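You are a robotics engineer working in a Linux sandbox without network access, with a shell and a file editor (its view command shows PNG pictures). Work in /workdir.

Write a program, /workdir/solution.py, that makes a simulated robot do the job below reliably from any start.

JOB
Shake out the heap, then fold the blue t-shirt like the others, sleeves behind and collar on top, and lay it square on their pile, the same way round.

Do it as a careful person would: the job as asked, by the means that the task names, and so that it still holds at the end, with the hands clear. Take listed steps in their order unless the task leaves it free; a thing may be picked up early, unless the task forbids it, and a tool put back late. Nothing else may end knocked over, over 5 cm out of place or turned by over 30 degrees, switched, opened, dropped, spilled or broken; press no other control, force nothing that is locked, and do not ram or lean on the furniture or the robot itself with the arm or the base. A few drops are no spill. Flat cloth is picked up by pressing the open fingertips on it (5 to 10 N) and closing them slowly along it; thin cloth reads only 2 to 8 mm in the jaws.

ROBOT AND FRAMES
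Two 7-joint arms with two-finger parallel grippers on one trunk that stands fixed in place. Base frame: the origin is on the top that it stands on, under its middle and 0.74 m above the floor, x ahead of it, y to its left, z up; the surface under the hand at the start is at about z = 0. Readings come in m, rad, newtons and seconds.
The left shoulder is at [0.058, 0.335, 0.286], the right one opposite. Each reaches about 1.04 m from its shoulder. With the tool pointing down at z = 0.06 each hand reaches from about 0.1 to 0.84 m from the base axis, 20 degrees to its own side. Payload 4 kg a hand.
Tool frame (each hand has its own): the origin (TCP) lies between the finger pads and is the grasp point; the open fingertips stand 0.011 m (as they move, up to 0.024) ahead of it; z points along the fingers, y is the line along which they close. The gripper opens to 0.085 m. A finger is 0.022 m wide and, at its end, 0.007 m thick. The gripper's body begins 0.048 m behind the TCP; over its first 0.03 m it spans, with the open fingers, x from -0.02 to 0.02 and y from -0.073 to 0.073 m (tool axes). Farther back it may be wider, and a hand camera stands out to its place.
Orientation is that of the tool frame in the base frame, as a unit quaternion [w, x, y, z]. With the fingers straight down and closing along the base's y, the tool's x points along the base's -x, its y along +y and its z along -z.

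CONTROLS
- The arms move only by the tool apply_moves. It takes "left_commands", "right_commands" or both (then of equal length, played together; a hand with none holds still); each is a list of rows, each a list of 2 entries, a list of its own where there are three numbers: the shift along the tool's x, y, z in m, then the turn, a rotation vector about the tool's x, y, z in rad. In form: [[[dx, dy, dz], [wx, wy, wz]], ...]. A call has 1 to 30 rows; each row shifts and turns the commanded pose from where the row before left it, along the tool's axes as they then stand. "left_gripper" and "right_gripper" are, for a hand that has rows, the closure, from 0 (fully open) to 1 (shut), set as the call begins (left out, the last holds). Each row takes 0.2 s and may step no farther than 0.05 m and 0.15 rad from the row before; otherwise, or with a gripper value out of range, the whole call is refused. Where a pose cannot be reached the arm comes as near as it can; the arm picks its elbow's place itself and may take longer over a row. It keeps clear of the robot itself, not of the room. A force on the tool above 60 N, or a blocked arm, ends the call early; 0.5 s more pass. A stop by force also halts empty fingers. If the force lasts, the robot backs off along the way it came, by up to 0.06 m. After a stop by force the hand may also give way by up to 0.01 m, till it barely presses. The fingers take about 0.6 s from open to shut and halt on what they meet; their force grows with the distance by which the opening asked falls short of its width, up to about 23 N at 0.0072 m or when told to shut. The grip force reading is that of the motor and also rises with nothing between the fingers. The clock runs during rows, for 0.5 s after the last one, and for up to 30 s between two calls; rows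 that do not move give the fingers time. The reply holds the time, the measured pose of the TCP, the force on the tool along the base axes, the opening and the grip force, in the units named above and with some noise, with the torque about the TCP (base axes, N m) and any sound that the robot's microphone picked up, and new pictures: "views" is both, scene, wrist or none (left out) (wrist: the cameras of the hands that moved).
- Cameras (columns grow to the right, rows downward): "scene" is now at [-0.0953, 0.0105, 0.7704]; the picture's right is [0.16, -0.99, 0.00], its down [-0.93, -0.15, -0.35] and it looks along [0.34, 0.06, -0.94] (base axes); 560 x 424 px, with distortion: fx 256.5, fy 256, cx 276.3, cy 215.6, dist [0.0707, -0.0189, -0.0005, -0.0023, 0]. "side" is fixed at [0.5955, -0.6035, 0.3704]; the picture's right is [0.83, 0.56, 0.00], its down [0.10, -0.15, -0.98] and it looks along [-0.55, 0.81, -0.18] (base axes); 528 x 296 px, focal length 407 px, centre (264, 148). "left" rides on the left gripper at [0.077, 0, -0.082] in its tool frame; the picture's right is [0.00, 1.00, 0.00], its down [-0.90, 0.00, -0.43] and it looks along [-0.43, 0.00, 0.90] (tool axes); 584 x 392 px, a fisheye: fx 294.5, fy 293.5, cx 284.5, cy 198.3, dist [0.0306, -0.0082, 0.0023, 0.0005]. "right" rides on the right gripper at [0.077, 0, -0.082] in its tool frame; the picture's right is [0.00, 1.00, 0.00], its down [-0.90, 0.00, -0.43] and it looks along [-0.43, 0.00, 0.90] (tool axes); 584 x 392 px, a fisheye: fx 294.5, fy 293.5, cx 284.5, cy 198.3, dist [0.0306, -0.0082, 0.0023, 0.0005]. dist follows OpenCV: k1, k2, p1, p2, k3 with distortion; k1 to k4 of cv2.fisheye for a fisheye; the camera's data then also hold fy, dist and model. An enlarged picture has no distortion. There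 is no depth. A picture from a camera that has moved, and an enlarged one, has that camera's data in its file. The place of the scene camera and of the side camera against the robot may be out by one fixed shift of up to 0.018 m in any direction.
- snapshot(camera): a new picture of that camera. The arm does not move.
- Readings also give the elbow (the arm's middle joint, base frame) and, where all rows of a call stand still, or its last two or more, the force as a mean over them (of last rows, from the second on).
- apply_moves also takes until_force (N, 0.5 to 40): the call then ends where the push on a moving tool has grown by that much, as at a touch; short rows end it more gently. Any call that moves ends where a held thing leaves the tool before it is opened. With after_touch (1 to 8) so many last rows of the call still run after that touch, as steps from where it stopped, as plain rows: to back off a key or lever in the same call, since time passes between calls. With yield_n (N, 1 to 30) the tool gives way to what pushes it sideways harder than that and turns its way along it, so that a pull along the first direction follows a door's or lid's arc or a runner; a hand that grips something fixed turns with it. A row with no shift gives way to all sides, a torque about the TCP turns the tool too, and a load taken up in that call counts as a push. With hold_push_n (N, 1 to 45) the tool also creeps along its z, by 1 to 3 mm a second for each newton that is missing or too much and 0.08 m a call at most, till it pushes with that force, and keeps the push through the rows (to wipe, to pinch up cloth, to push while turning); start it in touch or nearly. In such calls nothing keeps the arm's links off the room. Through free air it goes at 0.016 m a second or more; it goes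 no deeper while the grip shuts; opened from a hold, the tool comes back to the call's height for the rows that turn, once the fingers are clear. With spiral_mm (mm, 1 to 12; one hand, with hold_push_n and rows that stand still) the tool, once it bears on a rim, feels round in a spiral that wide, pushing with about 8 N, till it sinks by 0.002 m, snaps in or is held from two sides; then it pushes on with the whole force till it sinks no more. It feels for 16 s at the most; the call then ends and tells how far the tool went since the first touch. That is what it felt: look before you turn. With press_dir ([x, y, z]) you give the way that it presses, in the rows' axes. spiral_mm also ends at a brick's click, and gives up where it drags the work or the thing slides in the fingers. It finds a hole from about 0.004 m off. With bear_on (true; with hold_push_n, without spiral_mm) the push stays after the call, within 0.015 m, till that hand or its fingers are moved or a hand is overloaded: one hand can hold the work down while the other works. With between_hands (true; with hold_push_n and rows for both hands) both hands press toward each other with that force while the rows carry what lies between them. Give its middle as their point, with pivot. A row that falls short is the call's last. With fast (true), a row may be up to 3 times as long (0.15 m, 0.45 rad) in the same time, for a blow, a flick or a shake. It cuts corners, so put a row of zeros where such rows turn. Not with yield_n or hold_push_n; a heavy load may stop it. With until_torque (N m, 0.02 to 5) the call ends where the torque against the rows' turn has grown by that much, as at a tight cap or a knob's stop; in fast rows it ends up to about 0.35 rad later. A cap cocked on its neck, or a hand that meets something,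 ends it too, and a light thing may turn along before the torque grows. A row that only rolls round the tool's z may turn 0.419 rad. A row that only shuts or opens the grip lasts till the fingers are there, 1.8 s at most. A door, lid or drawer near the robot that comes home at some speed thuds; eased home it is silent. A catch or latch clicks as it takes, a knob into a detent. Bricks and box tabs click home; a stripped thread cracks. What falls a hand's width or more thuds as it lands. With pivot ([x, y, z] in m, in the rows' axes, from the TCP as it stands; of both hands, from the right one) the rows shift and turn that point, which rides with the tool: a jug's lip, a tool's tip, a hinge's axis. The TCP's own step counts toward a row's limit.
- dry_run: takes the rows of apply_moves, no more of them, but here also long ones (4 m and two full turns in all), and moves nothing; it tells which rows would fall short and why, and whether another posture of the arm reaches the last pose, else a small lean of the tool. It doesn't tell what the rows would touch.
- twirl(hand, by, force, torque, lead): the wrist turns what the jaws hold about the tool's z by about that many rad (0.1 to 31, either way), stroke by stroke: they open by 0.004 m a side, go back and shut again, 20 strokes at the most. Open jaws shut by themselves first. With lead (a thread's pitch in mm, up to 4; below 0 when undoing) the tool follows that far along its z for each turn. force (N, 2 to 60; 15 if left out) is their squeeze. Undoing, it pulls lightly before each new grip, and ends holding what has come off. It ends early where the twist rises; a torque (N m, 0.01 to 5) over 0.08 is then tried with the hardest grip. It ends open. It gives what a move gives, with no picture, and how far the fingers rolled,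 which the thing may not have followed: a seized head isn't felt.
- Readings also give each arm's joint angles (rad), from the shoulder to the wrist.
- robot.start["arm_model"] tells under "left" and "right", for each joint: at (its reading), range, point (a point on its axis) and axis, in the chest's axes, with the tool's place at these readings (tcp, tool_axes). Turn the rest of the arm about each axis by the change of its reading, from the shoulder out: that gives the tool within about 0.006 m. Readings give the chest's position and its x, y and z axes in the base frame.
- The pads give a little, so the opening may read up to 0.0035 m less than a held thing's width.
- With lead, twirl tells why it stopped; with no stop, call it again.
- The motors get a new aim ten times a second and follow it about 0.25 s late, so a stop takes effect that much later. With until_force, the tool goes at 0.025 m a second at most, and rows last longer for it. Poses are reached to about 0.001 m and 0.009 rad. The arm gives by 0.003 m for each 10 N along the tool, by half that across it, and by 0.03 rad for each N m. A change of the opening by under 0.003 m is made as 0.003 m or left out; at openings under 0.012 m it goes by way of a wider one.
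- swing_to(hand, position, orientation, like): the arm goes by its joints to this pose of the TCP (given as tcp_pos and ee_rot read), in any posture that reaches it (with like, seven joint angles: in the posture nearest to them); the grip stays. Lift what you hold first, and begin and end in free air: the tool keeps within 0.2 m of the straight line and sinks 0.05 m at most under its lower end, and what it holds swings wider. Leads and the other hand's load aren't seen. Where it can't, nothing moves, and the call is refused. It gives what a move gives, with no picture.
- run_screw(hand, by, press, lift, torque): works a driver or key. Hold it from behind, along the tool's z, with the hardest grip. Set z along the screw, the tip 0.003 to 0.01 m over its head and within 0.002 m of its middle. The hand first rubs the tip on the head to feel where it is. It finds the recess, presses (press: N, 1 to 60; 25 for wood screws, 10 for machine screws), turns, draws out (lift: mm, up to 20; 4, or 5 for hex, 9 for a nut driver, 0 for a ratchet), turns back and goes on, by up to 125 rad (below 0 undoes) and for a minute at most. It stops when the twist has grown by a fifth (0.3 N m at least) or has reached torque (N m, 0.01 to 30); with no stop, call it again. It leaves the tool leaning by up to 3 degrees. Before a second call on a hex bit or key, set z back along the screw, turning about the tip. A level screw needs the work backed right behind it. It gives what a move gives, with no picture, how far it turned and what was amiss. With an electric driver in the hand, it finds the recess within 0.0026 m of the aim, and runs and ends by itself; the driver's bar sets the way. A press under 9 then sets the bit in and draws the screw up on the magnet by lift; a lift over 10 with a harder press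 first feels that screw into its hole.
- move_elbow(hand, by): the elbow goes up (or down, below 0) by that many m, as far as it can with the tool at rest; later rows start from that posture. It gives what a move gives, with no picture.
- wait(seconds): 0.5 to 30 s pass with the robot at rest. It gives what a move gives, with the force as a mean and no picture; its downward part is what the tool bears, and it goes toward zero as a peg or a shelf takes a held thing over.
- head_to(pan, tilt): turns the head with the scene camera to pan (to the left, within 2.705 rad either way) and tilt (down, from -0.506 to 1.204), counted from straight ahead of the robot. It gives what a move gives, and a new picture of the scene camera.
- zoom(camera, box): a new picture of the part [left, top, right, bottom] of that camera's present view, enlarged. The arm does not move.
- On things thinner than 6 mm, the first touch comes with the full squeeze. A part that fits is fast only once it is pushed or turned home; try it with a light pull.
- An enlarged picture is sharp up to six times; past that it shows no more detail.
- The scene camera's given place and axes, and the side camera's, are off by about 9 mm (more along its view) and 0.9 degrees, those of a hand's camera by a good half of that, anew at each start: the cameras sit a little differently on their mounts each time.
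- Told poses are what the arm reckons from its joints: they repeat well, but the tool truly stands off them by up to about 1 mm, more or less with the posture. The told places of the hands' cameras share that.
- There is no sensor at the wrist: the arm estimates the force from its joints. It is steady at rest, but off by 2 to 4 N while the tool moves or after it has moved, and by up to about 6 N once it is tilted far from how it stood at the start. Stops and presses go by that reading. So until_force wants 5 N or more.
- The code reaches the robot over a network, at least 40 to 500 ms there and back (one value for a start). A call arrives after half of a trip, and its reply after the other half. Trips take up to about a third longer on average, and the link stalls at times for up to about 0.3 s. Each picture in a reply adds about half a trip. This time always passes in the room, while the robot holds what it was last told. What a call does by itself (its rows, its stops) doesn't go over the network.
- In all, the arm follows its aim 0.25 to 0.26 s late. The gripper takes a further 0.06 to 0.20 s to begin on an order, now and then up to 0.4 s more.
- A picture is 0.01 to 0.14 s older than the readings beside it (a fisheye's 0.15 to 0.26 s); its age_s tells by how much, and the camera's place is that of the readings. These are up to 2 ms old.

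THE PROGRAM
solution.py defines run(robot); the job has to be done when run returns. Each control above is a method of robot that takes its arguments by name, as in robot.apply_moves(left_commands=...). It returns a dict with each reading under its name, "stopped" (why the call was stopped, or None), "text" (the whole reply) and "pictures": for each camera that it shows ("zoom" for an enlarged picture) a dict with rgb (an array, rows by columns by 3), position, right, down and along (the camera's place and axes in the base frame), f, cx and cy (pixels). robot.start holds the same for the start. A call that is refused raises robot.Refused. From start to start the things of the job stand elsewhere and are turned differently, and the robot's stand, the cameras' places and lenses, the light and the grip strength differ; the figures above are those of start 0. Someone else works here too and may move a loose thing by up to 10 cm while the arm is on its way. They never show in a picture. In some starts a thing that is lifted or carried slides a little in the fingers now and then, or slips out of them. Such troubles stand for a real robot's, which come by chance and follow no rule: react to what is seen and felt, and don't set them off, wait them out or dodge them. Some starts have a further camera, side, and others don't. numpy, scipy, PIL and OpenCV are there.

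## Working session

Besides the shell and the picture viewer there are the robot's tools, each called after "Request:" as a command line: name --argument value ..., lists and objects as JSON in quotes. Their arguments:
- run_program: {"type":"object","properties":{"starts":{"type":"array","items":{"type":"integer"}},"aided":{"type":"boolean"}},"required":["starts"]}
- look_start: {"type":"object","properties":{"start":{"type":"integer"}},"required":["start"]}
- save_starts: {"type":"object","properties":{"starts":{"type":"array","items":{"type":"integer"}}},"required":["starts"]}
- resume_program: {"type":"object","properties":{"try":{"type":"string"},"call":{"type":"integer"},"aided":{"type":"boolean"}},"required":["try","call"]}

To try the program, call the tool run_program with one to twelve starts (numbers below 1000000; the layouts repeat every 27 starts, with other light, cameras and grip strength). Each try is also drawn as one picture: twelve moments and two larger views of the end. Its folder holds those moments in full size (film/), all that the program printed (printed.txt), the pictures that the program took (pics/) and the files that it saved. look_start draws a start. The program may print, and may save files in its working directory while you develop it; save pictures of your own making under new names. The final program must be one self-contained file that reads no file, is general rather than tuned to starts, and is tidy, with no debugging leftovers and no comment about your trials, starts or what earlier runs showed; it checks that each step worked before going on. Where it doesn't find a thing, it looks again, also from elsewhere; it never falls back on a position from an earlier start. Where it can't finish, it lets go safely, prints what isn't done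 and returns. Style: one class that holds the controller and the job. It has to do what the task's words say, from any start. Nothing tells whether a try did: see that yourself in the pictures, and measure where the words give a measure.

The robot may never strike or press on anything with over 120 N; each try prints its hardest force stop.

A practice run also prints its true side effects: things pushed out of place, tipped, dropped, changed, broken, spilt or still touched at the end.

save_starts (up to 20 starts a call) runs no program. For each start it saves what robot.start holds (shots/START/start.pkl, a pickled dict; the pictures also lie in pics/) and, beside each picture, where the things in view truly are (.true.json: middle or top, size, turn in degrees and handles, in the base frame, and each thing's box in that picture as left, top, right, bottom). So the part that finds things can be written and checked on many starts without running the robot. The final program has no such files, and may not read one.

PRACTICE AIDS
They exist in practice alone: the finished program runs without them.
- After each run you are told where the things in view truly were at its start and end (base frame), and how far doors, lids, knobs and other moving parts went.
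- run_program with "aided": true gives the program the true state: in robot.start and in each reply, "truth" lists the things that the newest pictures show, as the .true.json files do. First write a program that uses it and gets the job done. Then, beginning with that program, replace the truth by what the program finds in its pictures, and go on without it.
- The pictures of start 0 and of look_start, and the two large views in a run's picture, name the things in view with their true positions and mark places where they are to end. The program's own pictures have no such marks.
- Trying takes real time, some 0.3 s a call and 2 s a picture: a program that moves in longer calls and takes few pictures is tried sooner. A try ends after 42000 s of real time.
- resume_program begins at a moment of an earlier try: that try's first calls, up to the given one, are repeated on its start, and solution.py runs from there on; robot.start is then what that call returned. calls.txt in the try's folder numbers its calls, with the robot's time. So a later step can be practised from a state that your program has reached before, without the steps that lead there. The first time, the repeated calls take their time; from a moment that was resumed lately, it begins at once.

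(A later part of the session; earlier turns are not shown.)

```bash
cd /workdir/dev; wc -l src/*; cat src/a_head* src/b_motion*
```

```text
  139 src/a_head.py
  296 src/b_motion.py
  326 src/c_see.py
   57 src/d_room.py
  259 src/e_cloth.py
  189 src/f_job.py
 1266 total
"""Shakes out a heaped blue t-shirt, folds it like those on the pile and lays it on top of them."""
import itertools
from contextlib import suppress
from types import SimpleNamespace

import cv2
import numpy as np
from scipy.ndimage import map_coordinates
from scipy.optimize import least_squares, minimize
from scipy.spatial.transform import Rotation

HANDS = ("left", "right")
SIDE = {"left": 1, "right": -1}

# The robot: link lengths, and balls (x, y, z, radius) that stand for its shape.
UPPER_ARM, FOREARM, WRIST_TO_TCP, TCP_TO_TIP, FULL_GAP = 0.4208, 0.3143, 0.3095, 0.024, 0.085
HAND_BALLS = np.array([
    [0, 0.015, 0.008, 0.014], [0, -0.015, 0.008, 0.014], [0, 0.024, -0.03, 0.018], [0, -0.024, -0.03, 0.018],
    [0, 0.036, -0.068, 0.026], [0, -0.036, -0.068, 0.026], [0, 0, -0.115, 0.042], [0.077, 0, -0.092, 0.038],
    [0.055, 0, -0.16, 0.04], [0, 0, -0.18, 0.046], [0, 0, -0.245, 0.046], [0, 0, -0.31, 0.052]])
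UPPER_ARM_BALLS = np.array([[0.32, 0, 0, 0.066], [0.24, 0, 0, 0.068], [0.16, 0.015, 0, 0.072], [0.08, 0.01, 0, 0.068],
                            [0, 0.03, 0, 0.072], [0, -0.015, 0, 0.08]])
ARM_RADII = np.r_[HAND_BALLS[:, 3], 0.045, 0.045, 0.05, 0.055, UPPER_ARM_BALLS[:, 3]]
JOINT_MARGINS = np.array([[0.12, 0.1, 0.12, 0.35, 0.15, 0.12, 0.15], [-0.12, -0.1, -0.12, -0.08, -0.15, -0.12, -0.15]]).T
STEEPEST_LEAN = 0.95
MAST_BALLS = np.array(
    [[0, 0, 0.02, 0.05], [0, 0, 0.07, 0.045], [0.055, 0, 0.095, 0.035], [-0.055, 0, 0.095, 0.035], [-0.09, 0, 0.8, 0.095]]
    + [[-0.17 * (z - 0.1), 0, z, 0.037 - 0.03 * z] for z in np.arange(0.15, 0.73, 0.05)])
PARK = {hand: np.array([0.33, 0.54 * SIDE[hand]]) for hand in HANDS}
PARK_HEIGHT, HANG_HEIGHT, FETCH_HEIGHT = 0.23, 0.47, 0.38
PASSAGE = ((0.17, 0.14), (0, 0.165))
HANDIEST = np.array([0.42, 0.04])
FRONT_VIEW = dict(pan=0.0, tilt=1.05)

# How far a waypoint lets the tool stray: in yaw, in lean and from level fingertips (rad), and from its place (m).
FREE, LOOSE, HANG, CARRY = (1.0, 0.6, 9, 0), (0.7, 0.45, 9, 0), (0.45, 0.6, 9, 0.012), (0.3, 0.45, 9, 0)
PLACE, PINCH, FIXED, ROAM = (0.12, 0.25, 9, 0), (0.12, 0.35, 0.01, 0), (0.004, 0.004, 9, 0), (1.5, 0.6, 9, 0.025)
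THREAD, LEAVE = (0.45, 0.6, 9, 0.04), (0.2, 0.25, 9, 0.012)

# The things. A t-shirt's outline is given as (along, across), from the middle of its hem.
BASIN_HALF, BASIN_HEIGHT = np.array([0.1475, 0.1125]), 0.085
BASIN_SEARCH = (np.array([0.55, 0.0]), 0.3)
HEAP_HEIGHT, PILE_HEIGHT, COLLAR_RISE = 0.115, 0.04, 0.012
HALF_OUTLINE = np.array([[0, 0.154], [0.24, 0.158], [0.25, 0.195], [0.305, 0.215], [0.38, 0.165], [0.415, 0.068], [0.43, 0.05], [0.416, 0.02]])
OUTLINE = np.vstack([HALF_OUTLINE, HALF_OUTLINE[::-1] * [1, -1]])
SHIRT_LENGTH, HEM_WIDTH = OUTLINE[:, 0].max(), 2 * OUTLINE[0, 1]
PRINT_AT = np.array([0.273, 0])
HALF_HUNG = np.array([[-0.02, 0.23], [0.04, 0.23], [0.1, 0.16], [0.31, 0.155]])
HUNG_OUTLINE = np.vstack([HALF_HUNG, HALF_HUNG[::-1] * [1, -1]])
SHIRT_AREA = cv2.contourArea(OUTLINE.astype(np.float32))
STATIONS = np.arange(0.05, 0.38, 0.02)
CELL = 0.003


class Unfinished(Exception):
    """The job cannot be carried on."""


class Setback(Exception):
    """A step went wrong, so the shirt has to be looked at afresh."""


class Blocked(Setback):
    """A step cannot be done with the shirt where it lies."""


def unit(angle):
    return np.stack([np.cos(angle), np.sin(angle)], -1)


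def bearing(vector):
    return np.arctan2(vector[..., 1], vector[..., 0])


def length(vector):
    return np.linalg.norm(vector, axis=-1)


def wrap(angle):
    return (angle + np.pi) % (2 * np.pi) - np.pi


def turned(points, angle):
    """Plane points turned about the origin."""
    x, y = np.moveaxis(np.asarray(points, float), -1, 0)
    return np.stack([x * np.cos(angle) - y * np.sin(angle), x * np.sin(angle) + y * np.cos(angle)], -1)


def lifted(places, height):
    return np.concatenate([places, np.full_like(places[..., :1], height)], -1)


def box(centre, angle, half, height=0.0):
    return SimpleNamespace(centre=np.array(centre, float), angle=angle, half=np.array(half, float), height=height)


def local(frame, points):
    return turned(points - frame.centre, -frame.angle)


def placed(frame, points):
    return frame.centre + turned(points, frame.angle)


def box_distance(shape, points):
    """Distance of plane points from a rectangle, negative inside it."""
    over = np.abs(local(shape, points)) - shape.half
    return length(np.maximum(over, 0)) + np.minimum(over.max(-1), 0)


def box_corners(shape):
    return placed(shape, shape.half * [[1, 1], [-1, 1], [-1, -1], [1, -1]])


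def along_edges(polygon, count):
    """So many evenly spaced points round a polygon."""
    ring = np.vstack([polygon, polygon[:1]])
    run = np.r_[0, np.cumsum(length(np.diff(ring, axis=0)))]
    at = np.linspace(0, run[-1], count, endpoint=False)
    return np.stack([np.interp(at, run, ring[:, 0]), np.interp(at, run, ring[:, 1])], -1)


def waypoint(place, height, yaw, freedom, lean=(0, 0)):
    """A place for the fingertips. The jaws close across the yaw; the wrist would like to lean that way."""
    return np.r_[place, height, yaw, lean, freedom]


class ShirtFolder:
    def __init__(self, robot):
        self.robot, self.state = robot, robot.start
        self.model = {hand: SimpleNamespace(**{key: np.array(value) for key, value in model.items()})
                      for hand, model in robot.start["arm_model"].items() if hand in HANDS}
        self.chest = np.array(robot.start["chest position"])
        self.shoulder = {hand: self.chest + np.r_[model.point[0, :2], model.point[1, 2]] for hand, model in self.model.items()}
        columns = [[*self.shoulder[hand][:2], z, 0.05 + 0.04 * z] for hand in HANDS for z in np.linspace(0.04, 0.29, 5)]
        self.body = np.vstack([MAST_BALLS, columns])
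        self.mount = {camera: np.zeros(9) for camera in ("scene",) + HANDS}
        self.view = self.table = self.basin = self.basin_way = self.pile = None
        self.tucked = None

    # ---- Planning: the fingertips' way is given, the arms' postures along it are chosen ----

    def azimuth(self, hand, place):
        return bearing(np.asarray(place)[..., :2] - self.shoulder[hand][:2])

    def posture(self, hand, joints):
        """The tool's pose at these joint angles, the joints' axes, and balls that stand for the arm."""
        model = self.model[hand]
        turns = Rotation.from_rotvec(((joints - model.at)[..., None] * model.axis).reshape(-1, 3)).as_matrix()
        frame, place = np.broadcast_to(np.eye(3), (*joints.shape[:-1], 3, 3)), self.chest
        points, hinges = [], []
        for turn, link, axis in zip(np.moveaxis(turns.reshape(*joints.shape, 3, 3), -3, 0),
                                    np.diff(model.point, axis=0, prepend=0), model.axis):
            place = place + frame @ link
            points.append(place), hinges.append(frame @ axis)
            frame = frame @ turn
        tcp, axes = place + frame @ (model.tcp - model.point[6]), frame @ model.tool_axes.T
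        balls = [tcp[..., None, :] + HAND_BALLS[:, :3] @ np.swapaxes(axes, -1, -2),
                 points[5][..., None, :] + np.linspace(0.25, 1, 4)[:, None] * (points[3] - points[5])[..., None, :],
                 points[1][..., None, :] + UPPER_ARM_BALLS[:, :2] @ np.stack([(points[3] - points[1]) / UPPER_ARM, hinges[1]], -2)]
        return SimpleNamespace(joints=joints, tcp=tcp, axes=axes, points=np.stack(points, -2), hinges=np.stack(hinges, -2),
                               balls=np.concatenate(balls, -2))

    def elbow_up(self, hand, route):
        """Rough joint angles along a route, with the tool upright and the arm in front of the mast."""
        arm = route[:, :3] + (0, 0, WRIST_TO_TCP + TCP_TO_TIP) - self.shoulder[hand]
        azimuth, radius = np.unwrap(bearing(arm)), np.maximum(length(arm[:, :2]), 0.26)
        behind = (SIDE[hand] * route[:, 1] < 0) & (SIDE[hand] * azimuth < -1.48)
        azimuth[behind], radius[behind] = -1.75 * SIDE[hand], 0.53
        chord = np.minimum(np.hypot(radius, arm[:, 2]), 0.68)
        pitch = np.arctan2(radius, arm[:, 2]) - np.arccos((UPPER_ARM ** 2 + chord ** 2 - FOREARM ** 2) / (2 * UPPER_ARM * chord))
        bend = np.arccos((chord ** 2 - UPPER_ARM ** 2 - FOREARM ** 2) / (2 * UPPER_ARM * FOREARM))
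        spin, zero = np.sign(self.model[hand].axis[0, 2]), 0 * pitch
        return np.stack([spin * azimuth, pitch, zero, bend, zero, np.pi - pitch - bend, spin * (route[:, 3] - azimuth - np.pi)], -1)

    @staticmethod
    def overlap(balls, radii, others, other_radii):
        """How far each ball comes too near to the nearest of the others."""
        squares = (balls ** 2).sum(-1)[..., None] + (others ** 2).sum(-1)[..., None, :] - 2 * balls @ np.swapaxes(others, -1, -2)
        return np.maximum(0.012 + radii - (np.sqrt(np.abs(squares)) - other_radii).min(-1), 0) / 0.004

    @staticmethod
    def headroom(balls, things):
        """How far each ball of an arm is from the things and, unless it stands for a finger, from the table."""
        gaps = [np.maximum(box_distance(thing, balls[..., :2]), balls[..., 2] - thing.height) for thing in things]
        return np.min(gaps + [balls[..., 2] + np.where(np.arange(len(ARM_RADII)) < 4, 1, 0.008)], 0) - ARM_RADII

    def strain(self, hand, arm, route, things):
        """What speaks against an arm's postures along a route, as residuals for each waypoint."""
        _, jaws, down = np.moveaxis(arm.axes, -1, 0)
        limits = self.model[hand].range + JOINT_MARGINS
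        excess = np.concatenate([
            (np.abs(arm.joints - limits.mean(1)) - np.ptp(limits, axis=1) / 2) / 0.04,
            (0.6 - np.hypot(arm.joints[..., [1, 5]], np.cos(arm.joints[..., [2, 4]]))) / 0.08,
            (0.016 - self.headroom(arm.balls, things)) / 0.004, (down[..., 2:] + np.cos(STEEPEST_LEAN)) / 0.04], -1)
        return np.concatenate([
            (arm.tcp + TCP_TO_TIP * down - route[:, :3]) / (0.003 + route[:, 9:] * (1, 1, 0.3)),
            (down + np.c_[np.sin(route[:, 4:6]), np.cos(length(route[:, 4:6]))]) / route[:, 7:8],
            wrap(bearing(jaws) - np.pi / 2 - route[:, 3])[..., None] / route[:, 6:7], jaws[..., 2:] / route[:, 8:9],
            arm.joints[..., [4, 6]] / 6, np.maximum(excess, 0),
            self.overlap(arm.balls[..., :18, :], ARM_RADII[:18], self.body[:, :3], self.body[:, 3]),
            self.overlap(arm.balls[..., :10, :], ARM_RADII[:10], arm.balls[..., 16:, :], ARM_RADII[16:])], -1)

    def draft(self, routes, onward=False, handicap=0):
        """A rough plan, with more waypoints between the given ones. Onward ones start from the arms' present postures."""
        keys = [0]
        for step in np.abs(np.diff(np.array(list(routes.values())), axis=1)).max(0):
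            keys.append(keys[-1] + int(max(length(step[:3]) / 0.11, step[3] / 0.7)) + 1)
        plan = SimpleNamespace(hands=tuple(routes), keys=keys, onward=onward, handicap=handicap, routes={}, arms={})
        for hand, route in routes.items():
            route, column = np.array(route), self.shoulder[hand][:2]
            table = np.c_[route, np.unwrap(self.azimuth(hand, route)), length(route[:, :2] - column), route[:, 6] == FREE[0]]
            *dense, azimuth, radius, free = (np.interp(np.arange(keys[-1] + 1), keys, entry) for entry in table.T)
            plan.routes[hand] = dense = np.transpose(dense)
            dense[free > 0, :2] = (column + radius[:, None] * unit(azimuth))[free > 0]
            joints = self.elbow_up(hand, dense)
            if onward:
                joints[:, 1] *= np.sign(np.cos(self.joints(hand)[2]))
                joints += self.joints(hand) - joints[0]
            plan.arms[hand] = self.posture(hand, joints)
        return plan

    def refine(self, plan, things, rounds):
        """Fits a plan's joint angles to its routes by damped Gauss-Newton steps.

        The arms follow rows with the least joint motion, so swinging an elbow round under a still tool is costly here."""
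        joints = np.hstack([plan.arms[hand].joints for hand in plan.hands])
        count, width = joints.shape
        parts = {hand: slice(7 * index, 7 * index + 7) for index, hand in enumerate(plan.hands)}
        idle = [self.posture(hand, self.joints(hand)).balls for hand in HANDS if hand not in parts]
        nudges, index = np.vstack([np.zeros(width), 1e-4 * np.eye(width)])[:, None], np.arange(count)

        def judge(candidate):
            arms = {hand: self.posture(hand, (candidate + nudges)[..., part]) for hand, part in parts.items()}
            one, other = [arm.balls for arm in arms.values()] + idle
            misses = [arm.tcp + TCP_TO_TIP * arm.axes[..., 2] - plan.routes[hand][:, :3] for hand, arm in arms.items()]
            terms = np.concatenate([self.strain(hand, arm, plan.routes[hand], things) for hand, arm in arms.items()]
                                   + [(misses[0] - misses[-1]) / 0.015, self.overlap(one, ARM_RADII, other, ARM_RADII)], -1)
            stiffness = np.tile(np.eye(width) / 0.5 ** 2, (count - 1, 1, 1))
            for hand, arm in arms.items():
                points, hinges = ((entry[0, 1:] + entry[0, :-1]) / 2 for entry in (arm.points, arm.hinges))
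                swing = np.linalg.svd(np.concatenate([np.cross(hinges, points), hinges], -1))[0][..., -1] / 0.04
                stiffness[:, parts[hand], parts[hand]] += swing[:, None] * swing[..., None]
            steps = np.diff(candidate, axis=0)
            pulls = np.einsum("nij,nj->ni", stiffness, steps)
            return (terms[0] ** 2).sum() + (pulls * steps).sum(), terms, stiffness, pulls

        best, damping = judge(joints), 100.0
        for _ in range(rounds):
            cost, terms, stiffness, pulls = best
            slopes = (terms[1:] - terms[0]) / 1e-4
            normal = np.zeros((count, width, count, width))
            normal[index, :, index] = np.einsum("inm,jnm->nij", slopes, slopes) + damping * np.eye(width)
            normal[0, :, 0] += 1e9 * plan.onward * np.eye(width)
            for first, second in itertools.product((0, 1), repeat=2):
                normal[index[:-1] + first, :, index[:-1] + second] += stiffness * (-1) ** (first + second)
            gradient = np.einsum("inm,nm->ni", slopes, terms[0]) - np.diff(pulls, axis=0, prepend=0, append=0)
            step = np.linalg.solve(normal.reshape(joints.size, -1), -gradient.ravel()).reshape(joints.shape)
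            step /= np.maximum(np.abs(step).max(1, keepdims=True) / 0.25, 1)
            trial = judge(joints + step)
            steps = np.diff(joints + step, axis=0)
            gain = cost - (trial[1][0] ** 2).sum() - np.einsum("ni,nij,nj", steps, stiffness, steps)
            if gain > 0:
                joints, best = joints + step, trial
            damping *= 1 / 3 if gain > 0 else 5
            if 0 < gain < 0.003 * cost and damping < 10 or damping > 1e6:
                break
        plan.cost, plan.strain, plan.terms, plan.clear = best[0], (best[1][0] ** 2).sum(-1).max(), best[1][0], True
        for hand, part in parts.items():
            plan.arms[hand] = arm = self.posture(hand, joints[:, part])
            miss = (plan.routes[hand][:, :3] - TCP_TO_TIP * arm.axes[..., 2] - arm.tcp) * (plan.routes[hand][:, 9:] == 0)
            arm.tcp = arm.tcp + miss
            plan.clear &= length(miss).max() < 0.02 and self.headroom(arm.balls + miss[:, None], things).min() > 0.004
        return plan

    def easiest(self, drafts, things):
        """The best of some drafts, refined."""
        for rounds, kept in ((8, 4), (40, 2), (80, 1)):
            drafts = sorted((self.refine(plan, things, rounds) for plan in drafts), key=lambda plan: plan.cost + plan.handicap)[:kept]
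        return drafts[0]

    def parked(self, hand, near=None):
        """The waypoint off to the side, with the wrist rolled as it is at the waypoint near."""
        roll = 0 if near is None else np.clip(near[3] - self.azimuth(hand, near) - np.pi, -2.6, 2.6)
        return waypoint(PARK[hand], PARK_HEIGHT, self.azimuth(hand, PARK[hand]) + np.pi + roll, FREE)

    def drafts(self, choices, back=True, flip=np.pi):
        """Drafts from the parking places along each choice of routes, for all flips of the yaws that the wrists allow."""
        found = []
        for routes in choices:
            variants = []
            for hand, route in routes.items():
                route = np.array(route)
                roll = self.elbow_up(hand, route)[route[:, 6] < LOOSE[0], 6] * np.sign(self.model[hand].axis[0, 2])
                turns = [turn for turn in flip * np.arange(-6, 7) if np.abs(roll + turn).max() < 3.6]
                flipped = [route + turn * np.eye(10)[3] for turn in turns or [-flip * np.round(roll.mean() / flip)]]
                variants.append([[self.parked(hand, r[0]), *r] + [self.parked(hand, r[-1])] * back for r in flipped])
            found += [self.draft(dict(zip(routes, variant))) for variant in itertools.product(*variants)]
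        return found

    # ---- Moving ----

    def call(self, control, **arguments):
        try:
            reply = getattr(self.robot, control)(**arguments)
        except self.robot.Refused as refusal:
            self.state = self.robot.wait(seconds=0.5)
            raise Blocked(f"{control} was refused: {refusal}") from refusal
        if "left_tcp_pos" in reply:
            self.state = reply
        return reply

    def joints(self, hand):
        return np.array(self.state[hand + "_joint angles"])

    def pose(self, hand):
        return np.array(self.state[hand + "_tcp_pos"]), Rotation.from_quat(np.roll(self.state[hand + "_ee_rot"], -1))

    def here(self, hand):
        """The hand's present pose as a waypoint."""
        tcp, rotation = self.pose(hand)
        _, jaws, down = rotation.as_matrix().T
        usual = self.azimuth(hand, tcp) + np.pi + np.sign(self.model[hand].axis[0, 2]) * self.joints(hand)[4::2].sum()
        tip = tcp + TCP_TO_TIP * down
        return waypoint(tip[:2], tip[2], usual + wrap(bearing(jaws) - np.pi / 2 - usual), CARRY, np.arcsin(-down[:2]))

    def rows(self, poses, step):
        """Rows from where the hands stand through poses, a list of (TCP, rotation) for each hand."""
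        rows = {hand: [] for hand in poses}
        last = {hand: self.pose(hand) for hand in poses}
        for goals in zip(*poses.values()):
            moves = {hand: (goal[0] - last[hand][0], (last[hand][1].inv() * goal[1]).as_rotvec())
                     for hand, goal in zip(poses, goals)}
            count = int(max(max(length(shift) / step, length(turn) / max(3 * step, 0.1)) for shift, turn in moves.values())) + 1
            for hand, goal in zip(poses, goals):
                shift, turn = moves[hand]
                frames = last[hand][1] * Rotation.from_rotvec(np.arange(count)[:, None] / count * turn)
                rows[hand] += [[row.tolist(), (turn / count).tolist()] for row in frames.inv().apply(shift / count)]
                last[hand] = goal
        return rows

    def move(self, poses, step=0.049, gap=None, rest=0, **options):
        """Moves through poses after some rows of rest; gap sets the jaws as the move begins. A load goes in short stages."""
        rows = self.rows(poses, step)
        rows = {hand: [[[0, 0, 0], [0, 0, 0]]] * rest + rows[hand] for hand in rows}
        if gap is not None:
            options.update({hand + "_gripper": max(1 - gap / FULL_GAP, 0) for hand in rows})
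        count, loaded = len(next(iter(rows.values()))), min(self.state[hand + "_finger_gap"] for hand in rows) < 0.012
        stage = 8 if "until_force" in options else 10 if loaded else 30
        for part in np.array_split(np.arange(count), -(-count // stage)):
            reply = self.call("apply_moves", **{hand + "_commands": [rows[hand][i] for i in part] for hand in rows}, **options)
            if reply["stopped"] or "out of reach" in reply["text"]:
                break
        return reply

    def shifted(self, shifts):
        """Poses for moves of the hands, by lists of shifts from where they stand."""
        return {hand: [(self.pose(hand)[0] + shift, self.pose(hand)[1]) for shift in shifts[hand]] for hand in shifts}

    @staticmethod
    def stretch_of(plan, first, last):
        """A plan's poses from its waypoint first to its waypoint last, forward or backward, without the first."""
        sense = 1 if last > first else -1
        span = range(plan.keys[first] + sense, plan.keys[last] + sense, sense)
        return {hand: [(arm.tcp[i], Rotation.from_matrix(arm.axes[i])) for i in span] for hand, arm in plan.arms.items()}

    def travel(self, poses, **options):
        """Moves through poses to the last one, even if something slips from the jaws or an arm lags on the way."""
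        for _ in range(3):
            reply = self.move(poses, **options)
            gaps = self.nearest(poses)
            if gaps[-1] < 0.015 and not reply["stopped"]:
                return reply
            if reply["stopped"] and "left the tool" not in reply["stopped"]:
                break
            poses = {hand: poses[hand][min(gaps.argmin() + 1, len(gaps) - 1):] for hand in poses}
        raise Blocked(reply["stopped"] or "an arm fell short")

    def follow(self, plan, first, last, **options):
        return self.travel(self.stretch_of(plan, first, last), **options)

    def nearest(self, poses):
        """How far the hands are from each of some poses."""
        return np.max([length([tcp for tcp, _ in poses[hand]] - self.pose(hand)[0]) for hand in poses], 0)

    def retrace(self, plan, first, last):
        """Goes back to a plan's waypoint first, from wherever the hands stand on the way to its waypoint last."""
        poses = self.stretch_of(plan, last, first)
        nearest = self.nearest(poses).argmin()
        self.travel({hand: poses[hand][nearest:] for hand in poses}, step=0.035)

    def withdraw(self, plan, first):
        """Takes the empty hands along the rest of a plan. If an arm sticks, they go on by their joints, stage by stage."""
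        last = len(plan.keys) - 1
        try:
            self.follow(plan, first, last)
        except Blocked:
            reached = plan.keys[first] + 1 + self.nearest(self.stretch_of(plan, first, last)).argmin()
            for index, hand in itertools.product([key for key in plan.keys if key >= reached], plan.hands):
                with suppress(Blocked):
                    self.swing(hand, plan.arms[hand], index)
            self.park()

    def swing(self, hand, arm, index=0):
        """Takes an arm by its joints to one of its planned postures."""
        orientation = np.roll(Rotation.from_matrix(arm.axes[index]).as_quat(), 1)
        return self.call("swing_to", hand=hand, position=arm.tcp[index].tolist(), orientation=orientation.tolist(),
                         like=arm.joints[index].tolist())

    def set_out(self, plan, **options):
        """Takes the parked hands to a plan's first waypoint."""
        if not plan.clear:
            raise Blocked("there is no room for the hands")
        for hand, arm in plan.arms.items():
            self.swing(hand, arm)
        return self.follow(plan, 0, 1, **options)

    def park(self):
        """Lets go, lifts the hands clear and takes them aside, if need be by way of a place in front."""
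        def away():
            return sorted((hand for hand in HANDS if length(self.pose(hand)[0][:2] - PARK[hand]) > 0.03),
                          key=lambda hand: -SIDE[hand] * self.pose(hand)[0][1])

        for hand in away():
            rise = max(0.2 - self.pose(hand)[0][2], 0)
            self.move(self.shifted({hand: [(0, 0, rise)]}), gap=max(self.state[hand + "_finger_gap"], 0.03), rest=1)
        for via in (None, None, (0.15, 0.1), (0.4, 0.1), (0.4, 0.3)):
            for hand in away():
                goal = self.parked(hand, self.here(hand))
                stops = [goal] if via is None else [waypoint(np.multiply(via, (1, SIDE[hand])), 0.3, np.pi, FREE), goal]
                for stop in stops:
                    with suppress(Blocked):
                        self.swing(hand, self.posture(hand, self.elbow_up(hand, stop[None])))
        if away():
            raise Unfinished("an arm is stuck")
```

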